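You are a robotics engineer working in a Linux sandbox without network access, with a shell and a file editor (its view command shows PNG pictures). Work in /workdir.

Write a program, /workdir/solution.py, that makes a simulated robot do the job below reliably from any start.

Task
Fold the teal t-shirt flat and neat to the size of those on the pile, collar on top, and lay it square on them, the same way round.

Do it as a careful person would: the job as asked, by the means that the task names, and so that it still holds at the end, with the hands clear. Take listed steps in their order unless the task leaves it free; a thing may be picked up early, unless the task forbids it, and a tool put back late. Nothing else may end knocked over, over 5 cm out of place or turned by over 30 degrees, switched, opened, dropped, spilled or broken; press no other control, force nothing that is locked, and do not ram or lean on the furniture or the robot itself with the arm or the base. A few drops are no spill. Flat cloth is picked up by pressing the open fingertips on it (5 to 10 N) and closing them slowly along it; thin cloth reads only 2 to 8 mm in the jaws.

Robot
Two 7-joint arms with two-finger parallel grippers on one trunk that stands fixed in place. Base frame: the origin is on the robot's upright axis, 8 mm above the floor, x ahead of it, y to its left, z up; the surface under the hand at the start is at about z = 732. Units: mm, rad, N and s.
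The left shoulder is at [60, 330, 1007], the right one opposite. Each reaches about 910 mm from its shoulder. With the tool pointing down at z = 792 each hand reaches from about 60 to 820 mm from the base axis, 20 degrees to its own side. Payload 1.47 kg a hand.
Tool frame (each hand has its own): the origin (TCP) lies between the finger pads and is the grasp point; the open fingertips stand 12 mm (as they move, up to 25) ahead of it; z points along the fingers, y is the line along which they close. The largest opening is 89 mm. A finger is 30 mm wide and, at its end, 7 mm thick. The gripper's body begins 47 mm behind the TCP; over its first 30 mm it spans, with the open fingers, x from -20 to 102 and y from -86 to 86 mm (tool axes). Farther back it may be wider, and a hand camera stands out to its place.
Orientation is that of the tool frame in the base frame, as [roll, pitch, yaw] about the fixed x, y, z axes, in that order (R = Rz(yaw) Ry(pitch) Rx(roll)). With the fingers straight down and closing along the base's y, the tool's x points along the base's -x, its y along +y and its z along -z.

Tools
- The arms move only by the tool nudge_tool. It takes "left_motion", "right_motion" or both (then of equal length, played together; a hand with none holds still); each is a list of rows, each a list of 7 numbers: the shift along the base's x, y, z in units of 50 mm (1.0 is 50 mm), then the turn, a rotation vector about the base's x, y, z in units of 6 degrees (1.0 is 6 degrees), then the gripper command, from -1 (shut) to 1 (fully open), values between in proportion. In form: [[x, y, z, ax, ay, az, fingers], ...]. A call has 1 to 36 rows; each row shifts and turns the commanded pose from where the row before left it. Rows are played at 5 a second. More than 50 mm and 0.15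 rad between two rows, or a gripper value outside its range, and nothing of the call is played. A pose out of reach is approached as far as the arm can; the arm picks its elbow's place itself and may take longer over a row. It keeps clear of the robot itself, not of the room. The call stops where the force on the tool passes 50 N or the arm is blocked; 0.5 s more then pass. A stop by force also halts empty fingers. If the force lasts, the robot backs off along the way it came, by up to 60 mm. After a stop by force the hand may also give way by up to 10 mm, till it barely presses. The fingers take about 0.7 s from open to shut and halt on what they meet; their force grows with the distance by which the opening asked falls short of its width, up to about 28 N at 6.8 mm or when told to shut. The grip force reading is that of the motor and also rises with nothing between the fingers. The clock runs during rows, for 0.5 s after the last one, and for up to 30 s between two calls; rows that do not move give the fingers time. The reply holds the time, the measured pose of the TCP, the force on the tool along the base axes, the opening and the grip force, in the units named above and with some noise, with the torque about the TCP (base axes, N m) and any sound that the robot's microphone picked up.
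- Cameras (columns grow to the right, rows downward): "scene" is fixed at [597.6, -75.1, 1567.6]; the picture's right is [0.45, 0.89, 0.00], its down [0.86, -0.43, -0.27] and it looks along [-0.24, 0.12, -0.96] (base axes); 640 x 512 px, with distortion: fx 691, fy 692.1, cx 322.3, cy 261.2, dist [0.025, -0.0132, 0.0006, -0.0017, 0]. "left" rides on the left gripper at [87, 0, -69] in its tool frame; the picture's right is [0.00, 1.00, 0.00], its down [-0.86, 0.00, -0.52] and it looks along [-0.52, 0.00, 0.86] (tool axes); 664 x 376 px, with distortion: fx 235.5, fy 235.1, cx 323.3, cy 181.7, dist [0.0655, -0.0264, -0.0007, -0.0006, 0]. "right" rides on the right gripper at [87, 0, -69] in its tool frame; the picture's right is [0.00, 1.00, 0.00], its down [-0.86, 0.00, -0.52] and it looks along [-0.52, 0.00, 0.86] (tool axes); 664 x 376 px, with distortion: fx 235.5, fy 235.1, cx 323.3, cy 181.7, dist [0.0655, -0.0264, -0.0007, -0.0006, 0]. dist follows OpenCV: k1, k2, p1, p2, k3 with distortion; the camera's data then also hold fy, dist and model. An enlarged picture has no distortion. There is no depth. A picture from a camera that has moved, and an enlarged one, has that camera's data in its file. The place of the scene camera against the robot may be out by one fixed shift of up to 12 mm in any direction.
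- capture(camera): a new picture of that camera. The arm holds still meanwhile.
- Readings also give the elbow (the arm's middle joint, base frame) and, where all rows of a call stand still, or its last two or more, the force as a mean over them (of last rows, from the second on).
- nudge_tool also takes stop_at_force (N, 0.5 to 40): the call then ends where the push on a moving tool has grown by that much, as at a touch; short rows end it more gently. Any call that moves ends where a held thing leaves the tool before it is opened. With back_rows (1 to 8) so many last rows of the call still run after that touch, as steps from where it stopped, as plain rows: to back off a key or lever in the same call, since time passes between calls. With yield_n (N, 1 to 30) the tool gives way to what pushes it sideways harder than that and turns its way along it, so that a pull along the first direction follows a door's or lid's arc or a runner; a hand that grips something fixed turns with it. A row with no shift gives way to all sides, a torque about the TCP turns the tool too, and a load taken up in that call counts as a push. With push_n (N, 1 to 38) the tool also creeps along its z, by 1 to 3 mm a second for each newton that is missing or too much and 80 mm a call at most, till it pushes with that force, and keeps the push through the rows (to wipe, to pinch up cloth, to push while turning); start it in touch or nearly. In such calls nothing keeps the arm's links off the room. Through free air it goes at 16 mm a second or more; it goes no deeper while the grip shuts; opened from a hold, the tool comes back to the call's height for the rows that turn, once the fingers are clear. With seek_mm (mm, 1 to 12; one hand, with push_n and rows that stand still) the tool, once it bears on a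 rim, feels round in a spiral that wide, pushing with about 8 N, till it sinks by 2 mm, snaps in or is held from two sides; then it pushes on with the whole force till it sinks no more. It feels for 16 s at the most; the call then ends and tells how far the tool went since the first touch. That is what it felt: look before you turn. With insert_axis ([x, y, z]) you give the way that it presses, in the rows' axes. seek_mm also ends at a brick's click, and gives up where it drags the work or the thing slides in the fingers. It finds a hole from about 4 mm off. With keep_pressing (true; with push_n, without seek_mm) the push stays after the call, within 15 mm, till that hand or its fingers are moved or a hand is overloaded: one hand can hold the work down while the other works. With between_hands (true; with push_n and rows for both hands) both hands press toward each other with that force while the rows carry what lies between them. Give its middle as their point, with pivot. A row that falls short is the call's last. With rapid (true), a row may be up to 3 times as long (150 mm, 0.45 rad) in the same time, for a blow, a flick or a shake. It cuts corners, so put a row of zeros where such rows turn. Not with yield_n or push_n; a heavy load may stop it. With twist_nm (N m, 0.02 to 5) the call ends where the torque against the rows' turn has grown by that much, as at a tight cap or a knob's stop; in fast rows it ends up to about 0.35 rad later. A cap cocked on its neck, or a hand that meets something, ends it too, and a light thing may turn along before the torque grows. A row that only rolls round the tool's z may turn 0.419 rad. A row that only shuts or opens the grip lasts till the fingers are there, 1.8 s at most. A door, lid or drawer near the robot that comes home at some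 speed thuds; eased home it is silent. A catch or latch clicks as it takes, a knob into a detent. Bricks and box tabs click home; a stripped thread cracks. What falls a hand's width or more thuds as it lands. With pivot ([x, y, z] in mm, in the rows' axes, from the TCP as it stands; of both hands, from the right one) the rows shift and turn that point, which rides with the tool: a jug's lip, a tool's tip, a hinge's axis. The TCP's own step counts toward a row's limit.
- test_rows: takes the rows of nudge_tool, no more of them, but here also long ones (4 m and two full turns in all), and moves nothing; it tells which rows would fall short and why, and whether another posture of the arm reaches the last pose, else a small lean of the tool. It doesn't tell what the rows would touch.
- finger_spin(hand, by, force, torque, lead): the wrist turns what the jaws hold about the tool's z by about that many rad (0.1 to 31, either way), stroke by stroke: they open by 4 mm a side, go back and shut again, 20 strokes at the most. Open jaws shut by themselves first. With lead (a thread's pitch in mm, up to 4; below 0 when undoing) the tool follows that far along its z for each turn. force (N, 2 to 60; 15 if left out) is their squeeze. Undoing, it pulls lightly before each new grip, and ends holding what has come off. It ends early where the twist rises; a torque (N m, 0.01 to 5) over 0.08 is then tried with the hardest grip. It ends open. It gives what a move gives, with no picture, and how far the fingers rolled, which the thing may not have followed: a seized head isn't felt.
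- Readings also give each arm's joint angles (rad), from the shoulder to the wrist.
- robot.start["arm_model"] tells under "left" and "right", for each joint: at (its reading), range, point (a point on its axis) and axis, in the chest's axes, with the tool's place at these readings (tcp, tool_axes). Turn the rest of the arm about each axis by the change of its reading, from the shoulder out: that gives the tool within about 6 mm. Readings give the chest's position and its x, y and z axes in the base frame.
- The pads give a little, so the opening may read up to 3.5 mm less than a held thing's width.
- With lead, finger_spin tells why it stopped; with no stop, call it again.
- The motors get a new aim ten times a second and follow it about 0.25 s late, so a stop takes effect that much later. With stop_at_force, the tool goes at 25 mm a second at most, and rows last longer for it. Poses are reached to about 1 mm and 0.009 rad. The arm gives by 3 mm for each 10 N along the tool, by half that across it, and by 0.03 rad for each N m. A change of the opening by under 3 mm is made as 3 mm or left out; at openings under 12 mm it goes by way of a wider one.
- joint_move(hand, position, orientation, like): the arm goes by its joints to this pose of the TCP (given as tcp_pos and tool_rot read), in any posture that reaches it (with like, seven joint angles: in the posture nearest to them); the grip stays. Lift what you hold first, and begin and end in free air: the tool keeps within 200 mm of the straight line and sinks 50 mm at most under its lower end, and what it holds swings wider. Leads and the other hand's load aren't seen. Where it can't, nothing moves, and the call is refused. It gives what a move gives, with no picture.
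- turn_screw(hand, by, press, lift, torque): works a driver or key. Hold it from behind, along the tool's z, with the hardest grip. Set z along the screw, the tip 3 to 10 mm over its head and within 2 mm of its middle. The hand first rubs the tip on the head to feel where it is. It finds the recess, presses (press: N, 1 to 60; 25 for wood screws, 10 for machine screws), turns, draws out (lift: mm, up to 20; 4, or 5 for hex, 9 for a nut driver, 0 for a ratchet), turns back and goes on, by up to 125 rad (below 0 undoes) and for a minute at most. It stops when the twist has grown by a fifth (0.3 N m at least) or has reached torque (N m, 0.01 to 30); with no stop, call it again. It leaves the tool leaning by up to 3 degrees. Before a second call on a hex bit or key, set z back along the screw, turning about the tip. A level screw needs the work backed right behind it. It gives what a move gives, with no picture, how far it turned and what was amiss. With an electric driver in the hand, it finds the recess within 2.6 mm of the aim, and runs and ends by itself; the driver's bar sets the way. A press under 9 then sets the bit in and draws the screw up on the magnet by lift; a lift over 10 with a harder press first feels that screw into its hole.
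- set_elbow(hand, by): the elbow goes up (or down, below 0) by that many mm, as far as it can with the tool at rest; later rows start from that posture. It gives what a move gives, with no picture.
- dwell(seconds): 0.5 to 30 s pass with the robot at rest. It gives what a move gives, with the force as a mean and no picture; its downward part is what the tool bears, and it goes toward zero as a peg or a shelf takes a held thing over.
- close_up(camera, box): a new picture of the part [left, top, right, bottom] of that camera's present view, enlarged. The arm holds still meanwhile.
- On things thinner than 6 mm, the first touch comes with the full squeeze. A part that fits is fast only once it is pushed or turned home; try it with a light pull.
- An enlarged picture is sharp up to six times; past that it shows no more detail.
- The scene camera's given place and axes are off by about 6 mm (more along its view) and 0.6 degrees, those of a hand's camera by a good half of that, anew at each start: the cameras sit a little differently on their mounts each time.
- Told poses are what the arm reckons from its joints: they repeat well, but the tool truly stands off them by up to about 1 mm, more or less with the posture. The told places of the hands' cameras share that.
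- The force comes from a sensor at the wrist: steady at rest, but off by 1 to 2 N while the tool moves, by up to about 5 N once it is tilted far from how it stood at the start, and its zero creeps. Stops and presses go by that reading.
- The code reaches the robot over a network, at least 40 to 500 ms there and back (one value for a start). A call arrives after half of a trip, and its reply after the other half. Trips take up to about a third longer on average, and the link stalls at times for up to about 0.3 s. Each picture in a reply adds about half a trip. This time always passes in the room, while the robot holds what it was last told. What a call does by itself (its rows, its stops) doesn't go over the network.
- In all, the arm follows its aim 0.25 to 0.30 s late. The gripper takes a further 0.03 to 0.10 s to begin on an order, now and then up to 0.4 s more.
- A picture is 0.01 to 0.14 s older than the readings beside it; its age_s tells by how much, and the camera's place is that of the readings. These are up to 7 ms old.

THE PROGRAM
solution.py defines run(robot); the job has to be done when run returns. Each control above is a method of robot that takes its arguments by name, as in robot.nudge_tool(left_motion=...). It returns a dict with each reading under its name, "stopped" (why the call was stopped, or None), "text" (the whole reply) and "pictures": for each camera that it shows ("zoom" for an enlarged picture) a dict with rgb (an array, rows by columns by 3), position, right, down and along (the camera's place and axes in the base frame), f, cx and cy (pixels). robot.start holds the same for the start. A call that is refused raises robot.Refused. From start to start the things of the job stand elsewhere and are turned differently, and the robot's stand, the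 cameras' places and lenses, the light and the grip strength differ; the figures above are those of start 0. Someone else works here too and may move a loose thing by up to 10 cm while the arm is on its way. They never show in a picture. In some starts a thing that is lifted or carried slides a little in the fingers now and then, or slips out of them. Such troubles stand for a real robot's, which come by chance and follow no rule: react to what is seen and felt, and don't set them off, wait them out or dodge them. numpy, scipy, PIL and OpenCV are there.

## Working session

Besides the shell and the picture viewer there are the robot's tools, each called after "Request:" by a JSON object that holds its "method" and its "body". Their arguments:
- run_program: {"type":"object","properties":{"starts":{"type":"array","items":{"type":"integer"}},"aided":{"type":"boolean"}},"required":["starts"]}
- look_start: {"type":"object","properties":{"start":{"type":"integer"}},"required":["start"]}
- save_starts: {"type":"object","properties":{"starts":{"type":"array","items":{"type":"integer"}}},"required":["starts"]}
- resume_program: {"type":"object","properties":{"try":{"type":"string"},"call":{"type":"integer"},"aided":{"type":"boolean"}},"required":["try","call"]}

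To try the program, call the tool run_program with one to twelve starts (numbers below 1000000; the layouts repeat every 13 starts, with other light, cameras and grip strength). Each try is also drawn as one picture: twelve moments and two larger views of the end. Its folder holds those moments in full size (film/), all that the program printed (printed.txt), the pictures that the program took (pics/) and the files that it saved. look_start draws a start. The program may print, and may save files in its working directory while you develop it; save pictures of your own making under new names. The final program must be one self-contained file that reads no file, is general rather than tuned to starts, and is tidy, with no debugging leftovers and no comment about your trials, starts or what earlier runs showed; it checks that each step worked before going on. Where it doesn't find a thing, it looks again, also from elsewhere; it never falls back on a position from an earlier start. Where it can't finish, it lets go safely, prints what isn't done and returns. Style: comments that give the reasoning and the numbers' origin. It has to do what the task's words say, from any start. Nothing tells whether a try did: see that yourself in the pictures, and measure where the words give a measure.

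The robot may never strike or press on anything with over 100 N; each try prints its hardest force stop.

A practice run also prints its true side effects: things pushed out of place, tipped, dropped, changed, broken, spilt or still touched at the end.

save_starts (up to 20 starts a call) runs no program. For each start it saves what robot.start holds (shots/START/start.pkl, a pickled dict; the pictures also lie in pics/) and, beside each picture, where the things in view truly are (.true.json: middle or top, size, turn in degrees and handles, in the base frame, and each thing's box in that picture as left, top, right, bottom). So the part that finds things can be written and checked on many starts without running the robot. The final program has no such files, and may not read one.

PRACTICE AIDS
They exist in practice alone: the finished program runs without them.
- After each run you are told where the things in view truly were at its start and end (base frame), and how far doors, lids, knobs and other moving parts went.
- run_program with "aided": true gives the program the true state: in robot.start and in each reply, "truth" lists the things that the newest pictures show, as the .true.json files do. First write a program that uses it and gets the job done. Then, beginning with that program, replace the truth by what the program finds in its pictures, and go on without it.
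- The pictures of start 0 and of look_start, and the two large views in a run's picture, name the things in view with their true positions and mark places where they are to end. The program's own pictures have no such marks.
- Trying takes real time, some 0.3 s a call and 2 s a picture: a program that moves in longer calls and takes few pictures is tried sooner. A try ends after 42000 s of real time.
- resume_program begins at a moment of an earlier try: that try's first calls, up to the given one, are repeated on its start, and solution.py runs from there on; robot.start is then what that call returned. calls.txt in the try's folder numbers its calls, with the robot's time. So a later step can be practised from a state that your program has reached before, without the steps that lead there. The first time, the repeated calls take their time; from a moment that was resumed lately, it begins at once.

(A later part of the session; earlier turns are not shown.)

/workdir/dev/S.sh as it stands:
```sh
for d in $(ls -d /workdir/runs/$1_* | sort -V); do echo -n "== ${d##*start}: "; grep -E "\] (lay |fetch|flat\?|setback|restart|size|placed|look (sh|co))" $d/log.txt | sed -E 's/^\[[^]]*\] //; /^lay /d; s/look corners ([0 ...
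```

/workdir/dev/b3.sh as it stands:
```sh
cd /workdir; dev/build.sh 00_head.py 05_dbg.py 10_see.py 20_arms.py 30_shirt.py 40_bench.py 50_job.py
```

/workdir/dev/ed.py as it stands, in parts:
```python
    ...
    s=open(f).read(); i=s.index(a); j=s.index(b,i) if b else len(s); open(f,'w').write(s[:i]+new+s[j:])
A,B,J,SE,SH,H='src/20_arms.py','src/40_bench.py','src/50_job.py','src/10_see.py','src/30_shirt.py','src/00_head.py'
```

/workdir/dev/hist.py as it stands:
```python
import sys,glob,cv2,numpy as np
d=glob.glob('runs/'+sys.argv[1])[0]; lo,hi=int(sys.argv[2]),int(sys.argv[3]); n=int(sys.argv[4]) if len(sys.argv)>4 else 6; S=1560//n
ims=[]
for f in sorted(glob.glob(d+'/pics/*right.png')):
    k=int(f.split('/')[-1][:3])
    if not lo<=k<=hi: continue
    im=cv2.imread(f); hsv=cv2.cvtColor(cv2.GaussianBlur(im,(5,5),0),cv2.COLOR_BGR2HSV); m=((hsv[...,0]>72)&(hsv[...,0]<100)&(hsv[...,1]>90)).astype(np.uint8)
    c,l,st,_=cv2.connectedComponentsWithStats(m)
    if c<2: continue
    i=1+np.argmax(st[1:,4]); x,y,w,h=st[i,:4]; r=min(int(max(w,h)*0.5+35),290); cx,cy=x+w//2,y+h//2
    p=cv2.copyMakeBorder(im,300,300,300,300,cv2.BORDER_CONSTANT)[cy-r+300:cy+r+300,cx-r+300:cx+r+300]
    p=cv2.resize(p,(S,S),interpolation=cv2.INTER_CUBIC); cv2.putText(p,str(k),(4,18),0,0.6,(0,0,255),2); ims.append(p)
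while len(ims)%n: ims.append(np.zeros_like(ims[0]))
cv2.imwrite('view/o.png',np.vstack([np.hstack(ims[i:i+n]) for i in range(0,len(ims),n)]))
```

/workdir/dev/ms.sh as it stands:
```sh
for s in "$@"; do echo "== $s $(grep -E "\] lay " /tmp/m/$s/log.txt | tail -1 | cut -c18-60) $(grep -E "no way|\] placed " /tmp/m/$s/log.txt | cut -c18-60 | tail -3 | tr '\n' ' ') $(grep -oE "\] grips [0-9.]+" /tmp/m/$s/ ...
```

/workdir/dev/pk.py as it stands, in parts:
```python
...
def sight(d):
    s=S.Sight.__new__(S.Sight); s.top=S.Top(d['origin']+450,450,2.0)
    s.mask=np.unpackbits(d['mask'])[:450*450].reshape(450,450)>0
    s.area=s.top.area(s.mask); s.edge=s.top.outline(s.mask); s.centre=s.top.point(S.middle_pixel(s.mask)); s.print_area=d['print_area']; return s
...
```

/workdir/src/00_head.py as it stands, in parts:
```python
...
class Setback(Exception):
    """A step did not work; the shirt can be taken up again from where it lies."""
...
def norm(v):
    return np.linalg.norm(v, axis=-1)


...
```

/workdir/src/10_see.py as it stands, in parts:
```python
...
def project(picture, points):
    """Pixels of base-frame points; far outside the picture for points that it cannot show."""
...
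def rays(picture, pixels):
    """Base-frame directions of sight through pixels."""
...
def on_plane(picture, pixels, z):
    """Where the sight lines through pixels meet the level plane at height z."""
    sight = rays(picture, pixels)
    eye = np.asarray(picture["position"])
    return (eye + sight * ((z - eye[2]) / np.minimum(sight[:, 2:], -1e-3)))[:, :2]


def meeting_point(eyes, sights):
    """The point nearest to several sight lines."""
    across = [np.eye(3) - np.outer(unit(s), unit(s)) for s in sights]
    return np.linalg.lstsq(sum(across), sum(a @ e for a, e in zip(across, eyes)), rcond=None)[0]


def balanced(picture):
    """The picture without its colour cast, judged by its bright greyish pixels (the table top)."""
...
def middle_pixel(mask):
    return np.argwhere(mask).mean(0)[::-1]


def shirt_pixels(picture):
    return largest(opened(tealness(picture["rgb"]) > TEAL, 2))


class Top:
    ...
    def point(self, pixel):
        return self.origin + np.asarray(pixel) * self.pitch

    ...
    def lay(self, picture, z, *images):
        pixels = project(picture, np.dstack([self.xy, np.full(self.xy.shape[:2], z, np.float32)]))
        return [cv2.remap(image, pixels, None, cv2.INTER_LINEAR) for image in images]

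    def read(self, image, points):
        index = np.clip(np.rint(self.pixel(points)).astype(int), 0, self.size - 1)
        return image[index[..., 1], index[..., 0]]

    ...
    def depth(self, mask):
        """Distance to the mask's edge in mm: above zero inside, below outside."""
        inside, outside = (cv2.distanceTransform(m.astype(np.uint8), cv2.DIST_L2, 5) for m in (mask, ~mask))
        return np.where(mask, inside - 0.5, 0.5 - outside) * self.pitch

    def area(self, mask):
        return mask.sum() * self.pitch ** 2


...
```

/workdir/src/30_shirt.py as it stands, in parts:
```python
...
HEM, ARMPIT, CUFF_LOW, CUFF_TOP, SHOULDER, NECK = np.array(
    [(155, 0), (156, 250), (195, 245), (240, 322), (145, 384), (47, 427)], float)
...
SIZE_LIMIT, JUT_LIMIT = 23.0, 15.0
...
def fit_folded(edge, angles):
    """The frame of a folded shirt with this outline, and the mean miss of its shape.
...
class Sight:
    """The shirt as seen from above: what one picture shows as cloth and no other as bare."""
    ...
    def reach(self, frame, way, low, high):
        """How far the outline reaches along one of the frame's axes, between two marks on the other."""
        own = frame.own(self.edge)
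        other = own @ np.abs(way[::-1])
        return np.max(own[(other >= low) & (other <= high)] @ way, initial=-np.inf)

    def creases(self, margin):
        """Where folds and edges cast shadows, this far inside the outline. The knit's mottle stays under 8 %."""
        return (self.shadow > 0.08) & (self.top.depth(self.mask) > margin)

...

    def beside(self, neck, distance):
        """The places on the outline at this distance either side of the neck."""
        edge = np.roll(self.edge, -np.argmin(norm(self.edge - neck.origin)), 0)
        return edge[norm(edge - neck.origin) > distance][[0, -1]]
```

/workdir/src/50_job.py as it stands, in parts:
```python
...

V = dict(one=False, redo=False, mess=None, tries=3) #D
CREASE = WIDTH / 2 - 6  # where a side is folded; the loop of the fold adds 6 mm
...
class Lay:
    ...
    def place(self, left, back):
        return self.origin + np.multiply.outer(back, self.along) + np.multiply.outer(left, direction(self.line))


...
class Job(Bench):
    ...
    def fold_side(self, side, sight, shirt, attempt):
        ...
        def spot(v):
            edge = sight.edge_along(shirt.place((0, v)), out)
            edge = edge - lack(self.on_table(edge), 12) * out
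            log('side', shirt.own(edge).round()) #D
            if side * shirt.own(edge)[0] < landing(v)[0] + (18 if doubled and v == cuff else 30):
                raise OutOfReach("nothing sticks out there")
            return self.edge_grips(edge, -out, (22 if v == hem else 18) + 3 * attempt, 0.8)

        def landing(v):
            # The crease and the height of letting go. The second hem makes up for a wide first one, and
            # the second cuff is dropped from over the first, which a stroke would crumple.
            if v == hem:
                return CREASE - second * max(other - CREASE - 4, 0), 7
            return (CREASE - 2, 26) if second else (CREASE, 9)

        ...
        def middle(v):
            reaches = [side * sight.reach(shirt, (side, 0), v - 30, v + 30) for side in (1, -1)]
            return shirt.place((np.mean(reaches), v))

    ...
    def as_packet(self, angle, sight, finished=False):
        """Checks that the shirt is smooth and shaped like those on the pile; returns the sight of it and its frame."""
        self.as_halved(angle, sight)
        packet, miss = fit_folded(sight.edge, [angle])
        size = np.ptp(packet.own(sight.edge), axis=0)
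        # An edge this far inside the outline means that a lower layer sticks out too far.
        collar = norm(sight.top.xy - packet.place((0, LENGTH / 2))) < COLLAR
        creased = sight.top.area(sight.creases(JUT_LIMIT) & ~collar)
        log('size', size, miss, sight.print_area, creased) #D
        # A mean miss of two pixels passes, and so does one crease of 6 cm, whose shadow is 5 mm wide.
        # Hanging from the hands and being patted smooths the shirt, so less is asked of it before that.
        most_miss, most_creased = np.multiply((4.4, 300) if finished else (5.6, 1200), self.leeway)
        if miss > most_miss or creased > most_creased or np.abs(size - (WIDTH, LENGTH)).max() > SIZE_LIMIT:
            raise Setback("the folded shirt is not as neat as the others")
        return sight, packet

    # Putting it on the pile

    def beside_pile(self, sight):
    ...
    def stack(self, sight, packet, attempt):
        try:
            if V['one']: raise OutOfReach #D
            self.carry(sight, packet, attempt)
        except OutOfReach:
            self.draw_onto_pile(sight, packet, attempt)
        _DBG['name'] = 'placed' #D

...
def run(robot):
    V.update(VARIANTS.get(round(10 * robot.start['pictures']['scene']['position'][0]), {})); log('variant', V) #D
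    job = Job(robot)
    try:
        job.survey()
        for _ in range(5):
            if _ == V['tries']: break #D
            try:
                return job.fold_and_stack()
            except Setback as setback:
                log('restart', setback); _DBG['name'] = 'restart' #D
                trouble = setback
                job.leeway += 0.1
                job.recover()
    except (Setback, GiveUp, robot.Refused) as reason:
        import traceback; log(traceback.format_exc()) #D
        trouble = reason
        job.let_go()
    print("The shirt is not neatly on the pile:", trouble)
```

```bash
cd /workdir; bash dev/S.sh 039 400; bash dev/S.sh 033 400; diff <(sed -n '/def release/,/def slide/p' old/src_v12/40_bench.py) <(sed -n '/def release/,/def slide/p' src/40_bench.py); python3 - <<'P'
import subprocess,cv2,numpy as np
ims=[]
for s in (228,229,231,235,239):
    subprocess.run(['python3','dev/hist.py','04[78]_start%d'%s,'15','500','14']); ims.append(cv2.imread('view/o.png'))
cv2.imwrite('view/o.png',cv2.resize(np.vstack(ims),None,fx=1.3,fy=1.3))
P
```

```text
== 212: C98 C137 S (2.61,27) [189,233] 0.0 placed [-101,-118] [97,117] 0.87 [192,232] 0.0 placed [-100,-120] [95,119] 0.89 [190,236] 0.0 
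== 213: C103 C132 S (2.43,13) [177,226] 28 placed [-92,-114] [92,119] 0.89 [184,233] 184 placed [-93,-116] [90,119] 0.91 [182,235] 44 
== 214: C101 C139 S (3.3,10) [202,219] 0.0 placed [-106,-113] [98,115] 0.88 [204,228] 0.0 placed [-103,-116] [98,116] 0.9 [201,232] 0.0 
== 215: C93 C122 S (2.68,15) [189,228] 0.0 placed [-108,-114] [91,117] 0.9 [199,232] 0.0 placed [-106,-118] [90,120] 0.91 [196,238] 0.0 
== 216: C105 C135 S (2.78,88) [197,225] 64 placed [-92,-110] [99,116] 0.91 [187,225] 12 placed [-91,-113] [98,118] 0.92 [188,230] 0.0 
== 217: C89 C126 S (2.1,23) [193,234] 4.0 placed [-94,-115] [102,115] 0.9 [196,231] 44 placed [-94,-118] [100,119] 0.92 [194,237] 12 
== 218: C99 C139 S (1.52,50) [195,229] 560 placed [-97,-120] [98,118] 0.89 [193,239] 264 placed [-97,-122] [99,118] 0.9 [194,241] 28 
== 219: C95 C136 S (2.28,33) [187,214] 60 placed [-96,-108] [105,121] 0.9 [199,227] 80 placed [-98,-110] [105,121] 0.9 [203,229] 0.0 
== 220: C105 C132 S (1.96,28) !a side is not folded a restart a side is not folded as it sh C62 C110 S (6.74,88) S (7.88,41) C135 S (1.76,19) [187,227] 56 placed [-93,-112] [95,118] 0.9 [188,230] 0.0 placed [-91,-116] [95,118] 0.91 [186,234] 0.0 
== 221: C90 C119 C140 S (2.32,0.0) [191,216] 44 placed [-92,-113] [99,110] 0.9 [191,223] 72 placed [-91,-116] [99,110] 0.92 [189,225] 0.0 
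== 222: C103 C140 S (3.76,15) S (4.55,24) C143 S (4.87,16) S (3.51,16) [196,231] 20 placed [-110,-116] [88,121] 0.89 [197,236] 0.0 !shirt does not lie squ [197,236] 0.0 placed [-101,-117] [97,114] 0.9 [196,231] 0.0 placed [-101,-120] [96,118] 0.9 [194,237] 0.0 
== 223: == 200: C110 C136 S (2.8,12) [193,231] 0.91 placed [-96,-115] [97,117] 0.88 [193,233] 0.88 placed [-95,-118] [94,120] 0.91 [188,238] 0.91 
== 201: C103 C135 S (1.97,7.61) [197,225] 0.93 [197,226] 0.93 placed [-100,-115] [106,116] 0.9 [206,232] 0.9 placed [-100,-117] [105,118] 0.9 [206,236] 0.9 
== 202: C109 C138 S (2.58,10) !jaws caught too little [188,447] 0.92 !folded shirt is not th [195,230] 0.92 [196,230] 0.92 placed [-107,-116] [96,119] 0.87 [199,235] 0.89 placed [-104,-119] [94,122] 0.91 [196,240] 0.91 
== 203: C108 C131 S (2.2,74) S (2.6,55) C136 S (2.71,66) S (1.89,76) C137 S (2.03,36) S (2.82,75) C137 S (2.43,51) S (2.86,63) C138 S (1.97,48) S 
== 204: C79 C126 S (2.99,24) [196,222] 0.91 [192,227] 0.92 placed [-99,-113] [105,122] 0.9 [203,233] 0.91 placed [-98,-115] [104,123] 0.91 [202,238] 0.91 
== 205: C104 C137 S (2.94,21) [193,214] 0.9 [191,239] 0.89 placed [-106,-120] [92,120] 0.88 [198,238] 0.89 placed [-103,-122] [88,123] 0.9 [192,244] 0.9 restart the folded shirt is not the s F C61 C96 C128 C142 S (2.99,16) !jaws caught too little !a side is not folded a [191,206] 0.89 !folded shirt is not th restart the folded shirt is not the s C66 C132 S (2.54,16) [194,205] 0.88 !folded shirt is not th 
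== 206: C95 C132 S (4.17,26) S (3.82,24) !shirt no longer lies f restart the shirt no longer lies flat C104 C132 S (2.8,532) (6.39,528) S (3.61,65) !a side is not folded a restart a side is not folded as it sh C44 C73 C76 C120 S (3.64,525) (7.65,634) S (2.93,83) !a side is not folded a [187,221] 0.89 [187,219] 0.89 placed [-97,-116] [97,111] 0.88 [186,228] 0.92 placed [-97,-118] [96,113] 0.89 [187,230] 0.
== 207: C93 C135 S (2.89,25) [187,231] 0.91 [186,229] 0.93 placed [-88,-118] [99,120] 0.92 [187,239] 0.92 placed [-90,-120] [98,123] 0.92 [187,242] 0.92 
== 208: C98 C131 S (3.58,18) S (2.8,16) [190,237] 0.89 [186,234] 0.9 placed [-90,-119] [96,115] 0.9 [185,234] 0.91 placed [-90,-123] [95,120] 0.9 [185,242] 0.9 
== 209: C93 C134 S (2.73,13) [189,231] 0.92 [193,232] 0.9 placed [-101,-117] [94,115] 0.91 [195,230] 0.92 placed [-102,-121] [93,120] 0.91 [195,241] 0.91 
== 210: F 
== 211: C101 C138 S (1.81,0.0) !jaws caught too little [187,441] 0.91 !folded shirt is not th !jaws caught too little [187,442] 0.92 !folded shirt is not th [188,222] 0.93 [192,221] 0.91 placed [-91,-111] [101,114] 0.89 [191,225] 0.89 !folded shirt is not th [191,225] 0.89 restart the folded shirt is not the s C65 C123 S (1.77,0.0) !stopped in row 2 (righ !shirt no longer lies f [189,213] 0.92 [188,213] 0
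1c1
<     def release(self, poses, outwards, stroke, opening=26):
---
>     def release(self, poses, outwards, stroke, opening=26, levelled=True):
8c8
<             level = swing(unit(closing[:2]), -np.arcsin(closing[2])) @ pose.rot
---
>             level = swing(unit(closing[:2]), -np.arcsin(closing[2]) * levelled) @ pose.rot
14c14
<                     if pose.lowest() > self.z + self.pile_height or self.clear_of_pile(leg[hand]):
---
>                     if self.clear_of_pile(leg[hand]):
19,21c19,24
<         """The legs from the cloth back to where the hands see it."""
<         above = {hand: self.arms.eased(hand, pose.moved(45 * UP)) for hand, pose in poses.items()}
<         back = {hand: self.drawn_back(hand, pose, 60) for hand, pose in above.items()}
---
>         """The legs from the cloth back to where the hands see it: up along the fingers, then each to its own side."""
>         above, back = {}, {}
>         for hand, pose in poses.items():
>             above[hand] = self.arms.eased(hand, pose.moved(45 * np.append(-pose.rot[:2, 2], 1)))
>             aside = np.sign(self.arms.shoulder[hand][1]) * leftward(self.arms.outward(hand, pose.point))
>             back[hand] = self.drawn_back(hand, above[hand].moved(np.append(40 * aside, 0)), 60)
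```

View /workdir/view/o.png

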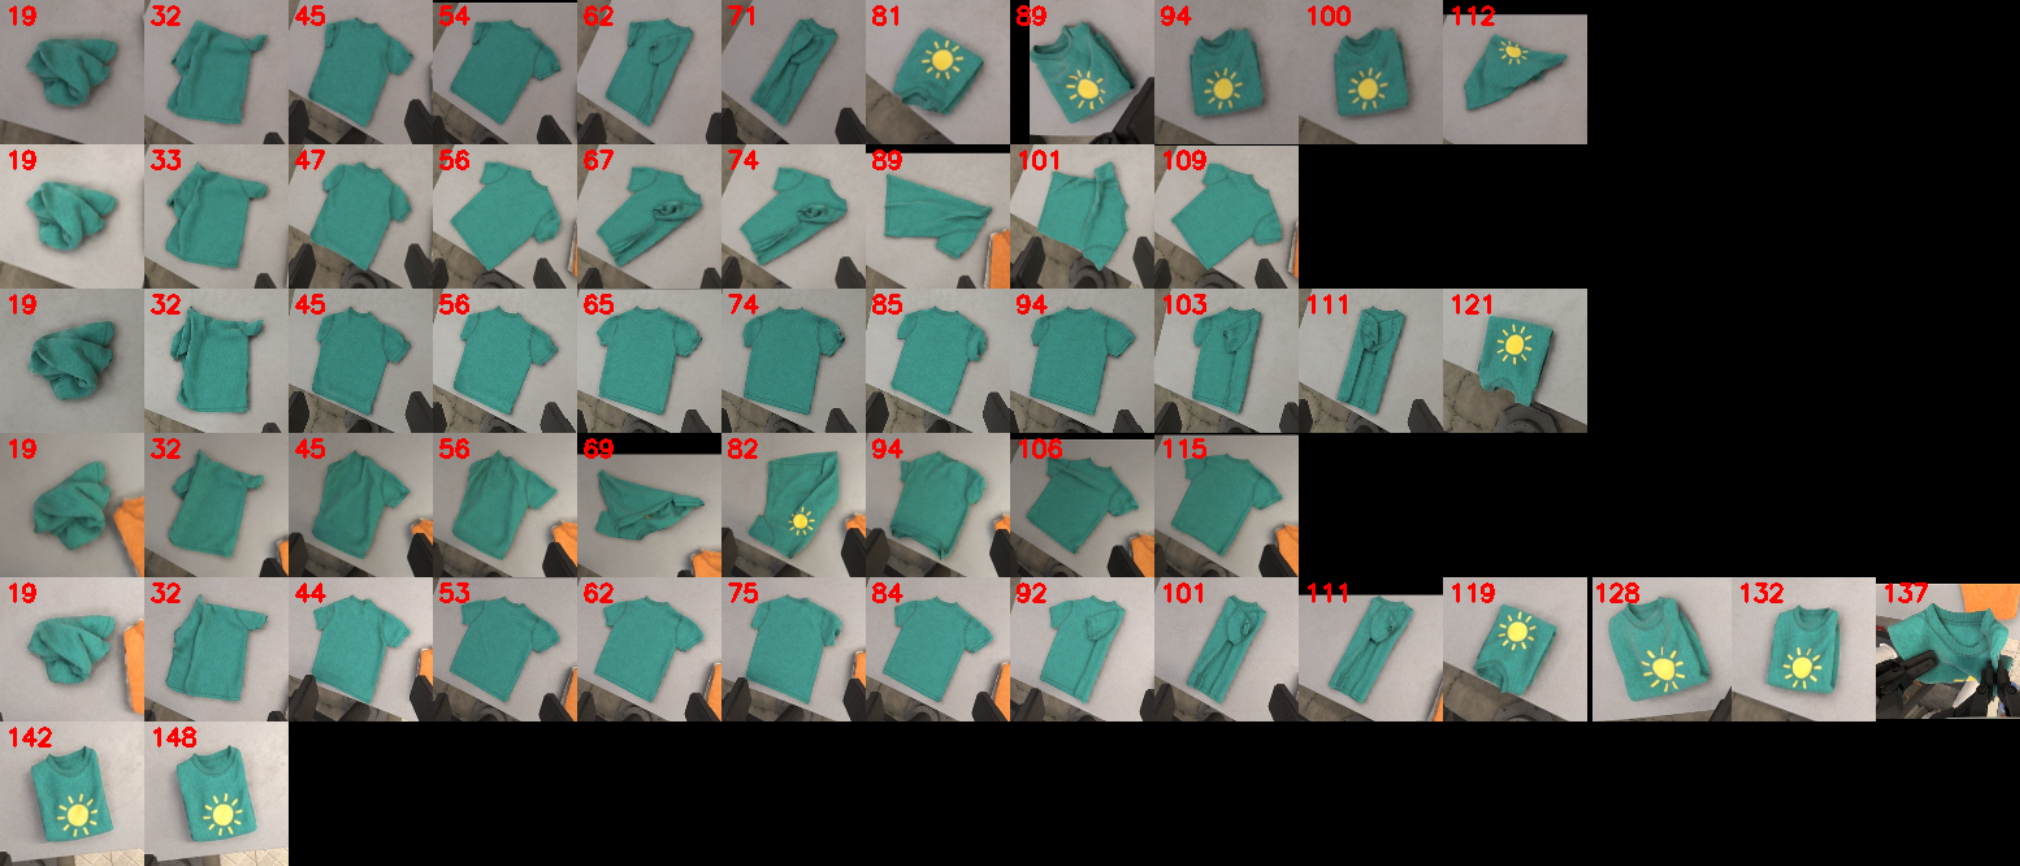

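```bash
cd /workdir; cat > dev/halves.py <<'P'
import sys,glob,json,cv2,numpy as np
sys.path.insert(0,'old'); import final_v13 as S
def load(f):
    p=json.load(open(f[:-3]+'json')); p['rgb']=cv2.imread(f)[...,::-1].copy(); p=S.balanced(p); p['clear']=np.ones(p['rgb'].shape[:2],bool); return p
ims=[]
for pat in sys.argv[1:]:
  for d in sorted(glob.glob('runs/'+pat),key=lambda d:int(d.split('start')[1])):
    out=[]; prev=False
    for f in sorted(glob.glob(d+'/pics/*left.png')):
        k=int(f.split('/')[-1][:3]); g=glob.glob(d+'/pics/%03d_right.png'%(k+1))
        if not g or k<40: continue
        ps=[load(f),load(g[0])]
        try:
            c=S.meeting_point([p['position'] for p in ps],[S.rays(p,S.middle_pixel(S.shirt_pixels(p)))[0] for p in ps]); s=S.Sight(ps,c[:2],c[2])
        except Exception: continue
        ok=abs(s.area/S.FOLDED_AREA-1)<.25 and s.print_area>1000
        if ok:
            fr,miss=S.fit_folded(s.edge,np.radians(np.arange(0,360,30)))
            if miss>7: ok=False
        if ok:
            col=S.norm(s.top.xy-fr.place((0,S.LENGTH/2)))<S.COLLAR
            out.append((k,round(miss,1),int(s.top.area(s.creases(15)&~col))))
            if not prev:
                g=np.stack(np.meshgrid(np.arange(-110,110)*1.3,-np.arange(-120,120)*1.3),-1)
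                px=S.project(ps[1],np.dstack([fr.place(g),np.full(g.shape[:2],c[2])]))
                im=cv2.remap(ps[1]['rgb'],px,None,cv2.INTER_CUBIC)[...,::-1].copy(); cv2.putText(im,d[5:].replace('start','')+' '+str(k),(4,14),0,0.5,(0,0,255),1); ims.append(im)
        prev=ok
    print(d[5:],out)
n=9
while len(ims)%n: ims.append(np.zeros_like(ims[0]))
cv2.imwrite('view/o.png',np.vstack([np.hstack(ims[i:i+n]) for i in range(0,len(ims),n)]))
P
python3 dev/halves.py '039_*' '047_*' '048_*' 2>&1 | sed 's/np.float[0-9]*//g'
```

```text
039_start212 [(85, (4.4), 0), (98, (3.9), 0)]
039_start213 [(80, (4.4), 0), (93, (5.5), 20)]
039_start214 [(83, (2.4), 12), (96, (3.1), 0)]
039_start215 [(85, (2.7), 20)]
039_start216 [(86, (4.8), 0), (100, (3.3), 84)]
039_start217 [(86, (2.4), 0), (97, (3.3), 0)]
039_start218 [(86, (2.7), 852), (99, (3.6), 952)]
039_start219 [(85, (2.3), 240), (100, (2.4), 60)]
039_start220 [(179, (3.8), 76), (192, (3.7), 88)]
039_start221 [(103, (2.7), 444), (116, (2.0), 44)]
039_start222 [(125, (3.3), 272), (138, (2.5), 28)]
039_start223 []
047_start224 [(90, (4.0), 24), (103, (4.6), 0), (113, (5.7), 16)]
047_start225 [(79, (3.9), 420), (90, (3.4), 0)]
047_start226 [(101, (3.5), 112)]
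047_start227 [(93, (4.4), 0), (106, (3.4), 0), (116, (3.8), 0)]
047_start228 [(80, (5.1), 128), (93, (5.1), 8), (99, (5.0), 68)]
047_start229 []
047_start230 [(84, (4.6), 692), (96, (3.4), 116)]
047_start231 [(120, (3.0), 0)]
047_start232 [(78, (2.8), 568), (91, (2.1), 68)]
047_start233 [(107, (4.4), 440), (119, (3.1), 148)]
047_start234 [(83, (4.2), 36), (97, (3.1), 288)]
047_start235 []
048_start236 [(81, (4.4), 576), (94, (3.2), 212), (222, (4.9), 240), (232, (4.5), 152), (461, (3.1), 3120), (471, (2.6), 2664)]
048_start237 [(93, (3.7), 3360), (112, (3.6), 2324), (193, (2.6), 728), (205, (3.3), 408)]
048_start238 [(80, (2.9), 364), (92, (3.3), 492)]
048_start239 [(118, (3.9), 208), (131, (4.8), 232)]
048_start240 [(82, (4.3), 0), (95, (3.3), 0)]
048_start241 [(82, (2.2), 20), (94, (2.2), 340)]
048_start242 [(81, (5.2), 0), (95, (2.8), 0)]
048_start243 [(82, (2.7), 560), (92, (3.8), 112)]
048_start244 [(81, (2.6), 356), (94, (2.9), 180)]
048_start245 [(85, (4.5), 364), (98, (4.0), 96)]
048_start246 [(81, (4.2), 144), (94, (3.5), 284)]
048_start247 [(82, (3.7), 0), (96, (2.7), 0)]
```

View /workdir/view/o.png

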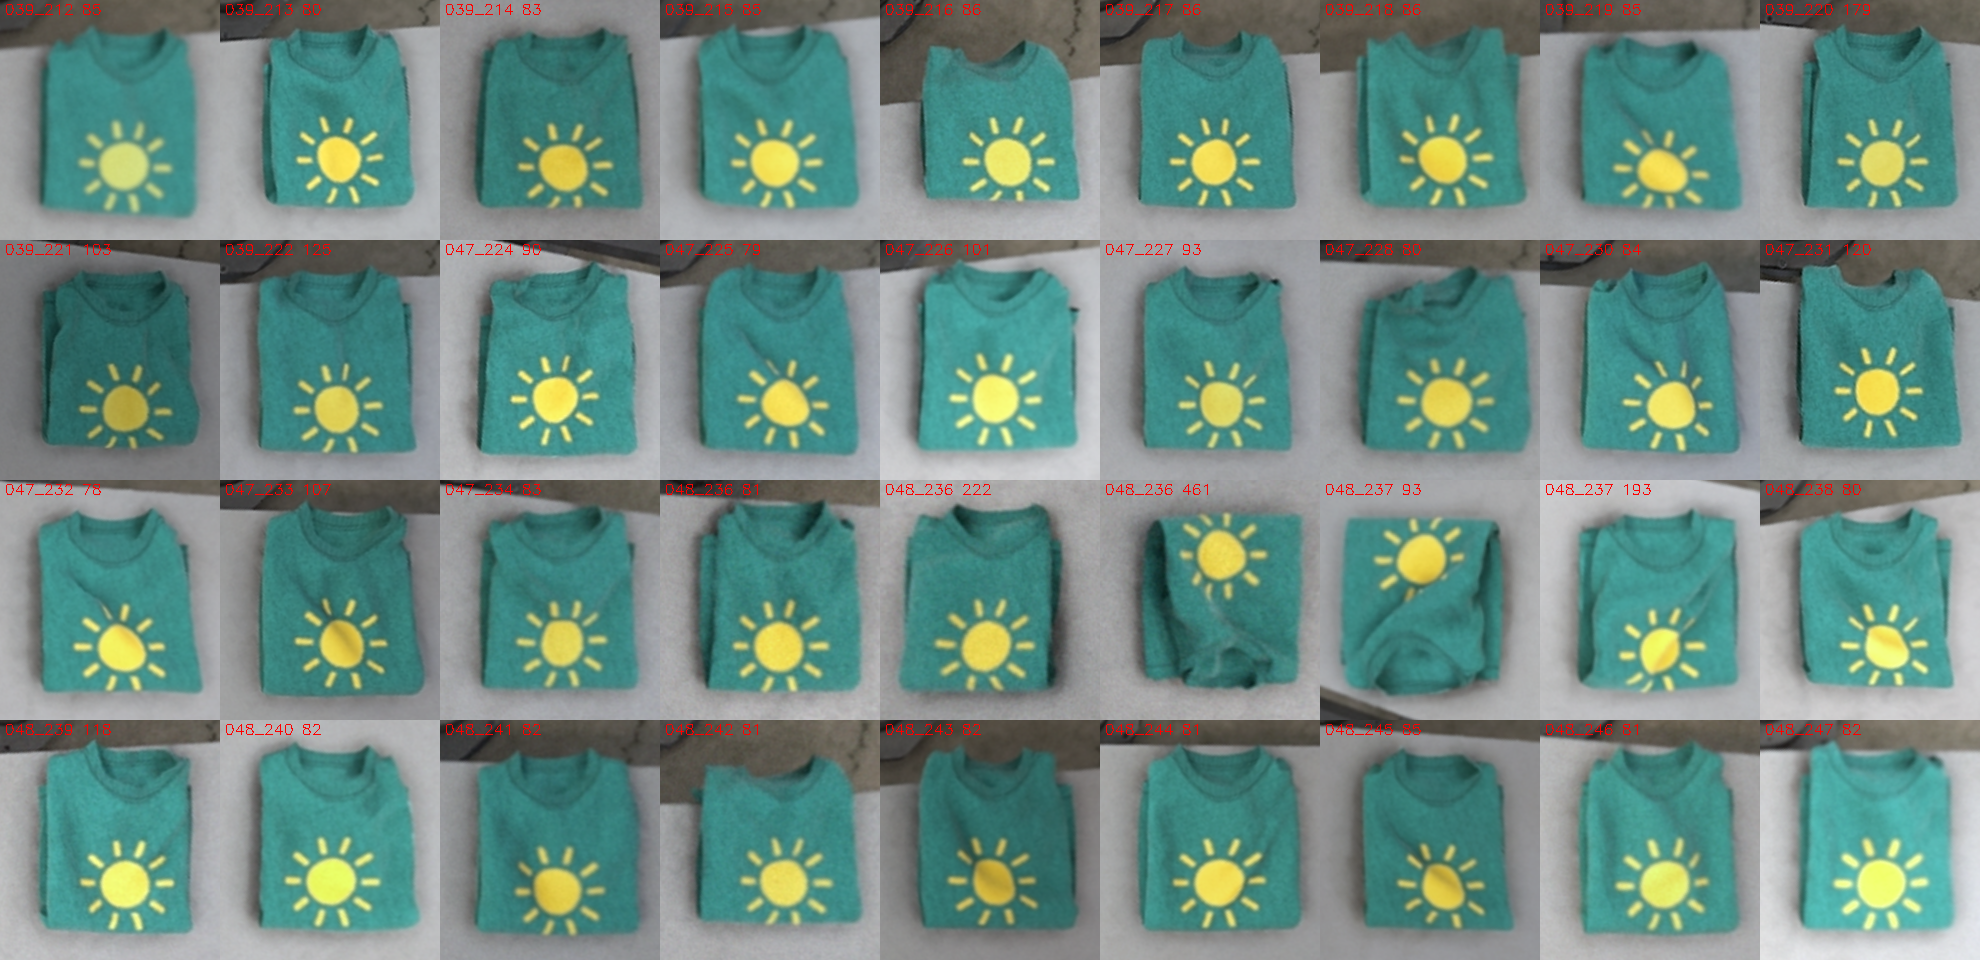

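```bash
cd /workdir; cat > dev/t_collar.py <<'P'
import sys,glob,json,cv2,numpy as np
sys.path.insert(0,'old'); import final_v13 as S
def load(f):
    p=json.load(open(f[:-3]+'json')); p['rgb']=cv2.imread(f)[...,::-1].copy(); p=S.balanced(p); p['clear']=np.ones(p['rgb'].shape[:2],bool); return p
R=[]
for d in sorted(sum([glob.glob('runs/%s_*'%r) for r in ('031','032','033','039','041','046','047','048')],[])):
    fs=sorted(glob.glob(d+'/pics/*right.png'))
    if not fs: continue
    f=fs[-1]; k=int(f.split('/')[-1][:3])
    if glob.glob(d+'/z*xside.jpg') and len(fs)>1: f=fs[-2]; k=int(f.split('/')[-1][:3])
    if glob.glob(d+'/pics/%03d_left.png'%(k-1)): continue
    p=load(f)
    try:
        z=p['position'][2]-470; c=S.on_plane(p,S.middle_pixel(S.shirt_pixels(p)),z)[0]; s=S.Sight([p],c,z)
        z=p['position'][2]-470*np.sqrt(S.FOLDED_AREA/s.area); c=S.on_plane(p,S.middle_pixel(S.shirt_pixels(p)),z)[0]; s=S.Sight([p],c,z)
    except Exception: continue
    if s.print_area<1000 or not 740<z<850: continue
    fr,miss=S.fit_folded(s.edge,np.radians((-60,-30,0,30)))
    if miss>6: continue
    own=fr.own(s.top.xy); col=S.norm(own-(0,S.LENGTH/2))<S.COLLAR
    inner=col&(s.top.depth(s.mask)>6)
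    # inside the neck opening
    hole=(np.abs(own[...,0])<30)&(own[...,1]>62)&(s.top.depth(s.mask)>6)
    gy,gx=np.gradient(cv2.GaussianBlur(np.log(s.top.lay(p,z,p['rgb'])[0][...,1:].mean(2,dtype=np.float32)+8),(0,0),1.2))
    ga=np.abs(gx*fr.across[0]+gy*fr.across[1])
    tips=[s.reach(fr,(0,1),*r) for r in ((-70,-30),(30,70))]; mid=s.reach(fr,(0,1),-12,12)
    e=fr.own(s.edge); us=[e[np.argmax(e[:,1]-1e3*(sd*e[:,0]<0)),0] for sd in (-1,1)]
    g=np.stack(np.meshgrid(np.arange(-100,100)*1.1,130-np.arange(0,100)*1.1),-1)
    im=cv2.remap(p['rgb'],S.project(p,np.dstack([fr.place(g),np.full(g.shape[:2],z)])),None,cv2.INTER_CUBIC)[...,::-1].copy()
    R.append((float(np.percentile(ga[hole],95)),int(s.top.area((s.shadow>0.2)&inner)),round(float(s.shadow[inner].max()),2),int(us[1]-us[0]),int(np.mean(us)),int(min(tips)-mid),d[5:].replace('start',''),im))
R.sort(key=lambda r:-r[2]); ims=[]
for r in R:
    cv2.putText(r[-1],r[-2],(2,10),0,0.4,(0,0,255),1); cv2.putText(r[-1],'%.2f %d %.2f %d %d %d'%r[:6],(2,96),0,0.4,(255,255,255),1); ims.append(r[-1])
n=9
while len(ims)%n: ims.append(np.zeros_like(ims[0]))
cv2.imwrite('view/o.png',np.vstack([np.hstack(ims[i:i+n]) for i in range(0,len(ims),n)])); print(len(R))
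P
python3 dev/t_collar.py
```

```text
56
```

View /workdir/view/o.png

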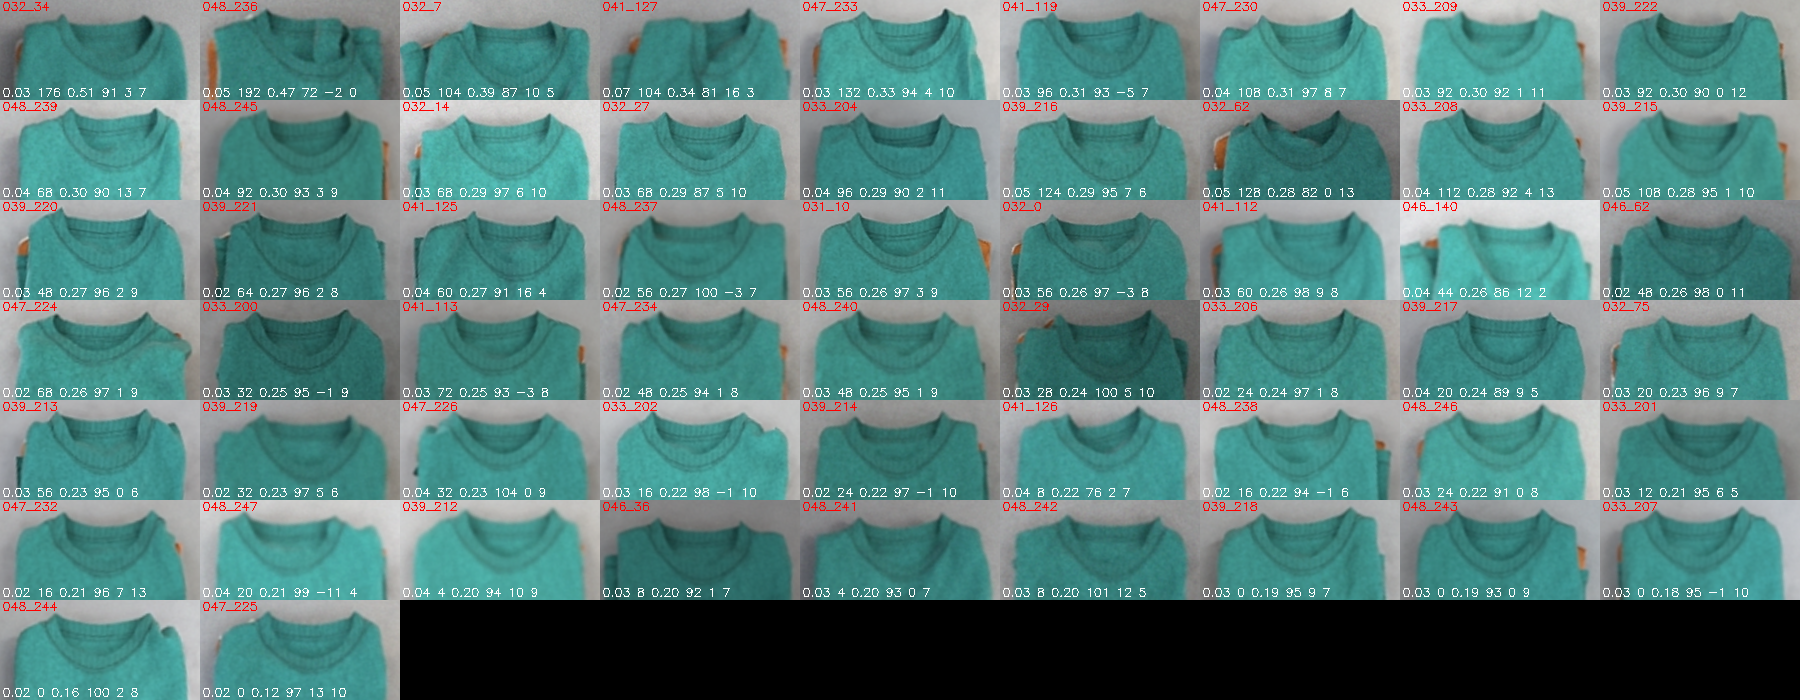

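```bash
cd /workdir; python3 - <<'P'
f='src/50_job.py'; s=open(f).read()
def sub(a,b):
    global s
    assert s.count(a)==1,(a,s.count(a)); s=s.replace(a,b)
sub("""            if side * shirt.own(edge)[0] < landing(v)[0] + (18 if doubled and v == cuff else 30):
""","""            # The first side may stay a little wide, since the second makes up for it.
            if side * shirt.own(edge)[0] < landing(v)[0] + (18 if second or doubled else 30):
""")
sub("""            raise Setback("the folded shirt is not as neat as the others")
        return sight, packet
""","""            raise Setback("the folded shirt is not as neat as the others")
        if finished and not sight.shows_collar(packet):
            raise Setback("the collar does not lie smooth and in the middle")
        return sight, packet
""")
sub("for _ in range(5):\n            if _ ==","for _ in range(7):\n            if _ ==")
sub("job.leeway += 0.1\n","job.leeway += 0.07  # in the end, edges may be off by the 23 mm that still count as neat\n")
sub("mess=None, tries=3)","mess=None, tries=7)")
open(f,'w').write(s)
f='src/30_shirt.py'; s=open(f).read()
sub("""    def beside(self, neck, distance):
""","""    def shows_collar(self, packet):
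        \"\"\"Whether a folded shirt's outline has the collar's two tips, and the notch between them, in its middle.\"\"\"
        own = packet.own(self.edge)
        tips = np.array([max(own[side * own[:, 0] > 0], key=lambda point: point[1]) for side in (-1, 1)])
        depth = tips[:, 1].min() - self.reach(packet, (0, 1), -12, 12)
        # A rumpled collar has lost both a tenth of its width and most of its notch's 13 mm.
        return abs(tips[:, 0].mean()) < SIZE_LIMIT and (np.ptp(tips[:, 0]) > 0.9 * 2 * NECK[0] or depth > 5)

    def beside(self, neck, distance):
""")
open(f,'w').write(s)
P
cat dev/variants.py dev/build.sh; cat dev/m.sh; ls dev/*.json src/*.json 2>/dev/null
```

```text
import pickle,sys
def add(starts,variants):
    d={round(10*pickle.load(open(f'/workdir/shots/{s}/start.pkl','rb'))['pictures']['scene']['position'][0]):v for s,v in zip(starts,variants)}
    assert len(d)==len(starts)
    s=open('/workdir/solution.py').read().replace('VARIANTS = {}','VARIANTS = '+repr(d)); open('/workdir/solution.py','w').write(s)
#!/bin/bash
cd /workdir; cat "${@/#/src/}" > solution.py; python3 -m py_compile solution.py && wc -l solution.py
bash /workdir/dev/b3.sh; for s in "$@"; do (mkdir -p /tmp/m/$s; cd /tmp/m/$s; rm -f *; OMP_NUM_THREADS=1 python3 /workdir/dev/t_m.py $s) & done; wait
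```

```bash
cd /workdir; timeout 550 bash dev/m.sh 0 10 2>&1 | tail -5; bash dev/ms.sh 0 10 2>&1 | cut -c1-400; python3 - <<'P'
import sys,glob,json,cv2,numpy as np
sys.path.insert(0,'/workdir'); import os; os.chdir('/tmp'); import solution as S
for d,x,y,z,t in (('048_start236',504,-429,781,-99),('048_start247',407,-289,772,-102),('048_start242',712,-269,772,-72)):
    f=sorted(glob.glob('/workdir/runs/'+d+'/pics/*.png'))[-1]
    p=json.load(open(f[:-3]+'json')); p['rgb']=cv2.imread(f)[...,::-1].copy(); p=S.balanced(p); p['clear']=np.ones(p['rgb'].shape[:2],bool)
    s=S.Sight([p],(x,y),z+18); print(d,s.shows_collar(S.fit_folded(s.edge,[np.radians(t+90)])[0]))
P
```

```text
1836 solution.py
== 0  lay [732, 89] 90.0 [-1.  0.] 295.16 ] placed [-96, -119] [96, 114] 0.95 ] placed [-96, -118] [96, 113] 0.96  0.85 1.55 1.36 1.28 1.01 2.82 0.78 
== 10  lay [777, -58] 90.0 [-1.  0.] 295.15  no way [24, 48] 0 0  placed [-96, -119] [96, 113] 0.96 ] placed [-96, -119] [96, 113] 0.96  1.4 1.86 2.04 1.25 2.0 3.66 0.31 
048_start236 False
048_start247 True
048_start242 True
```

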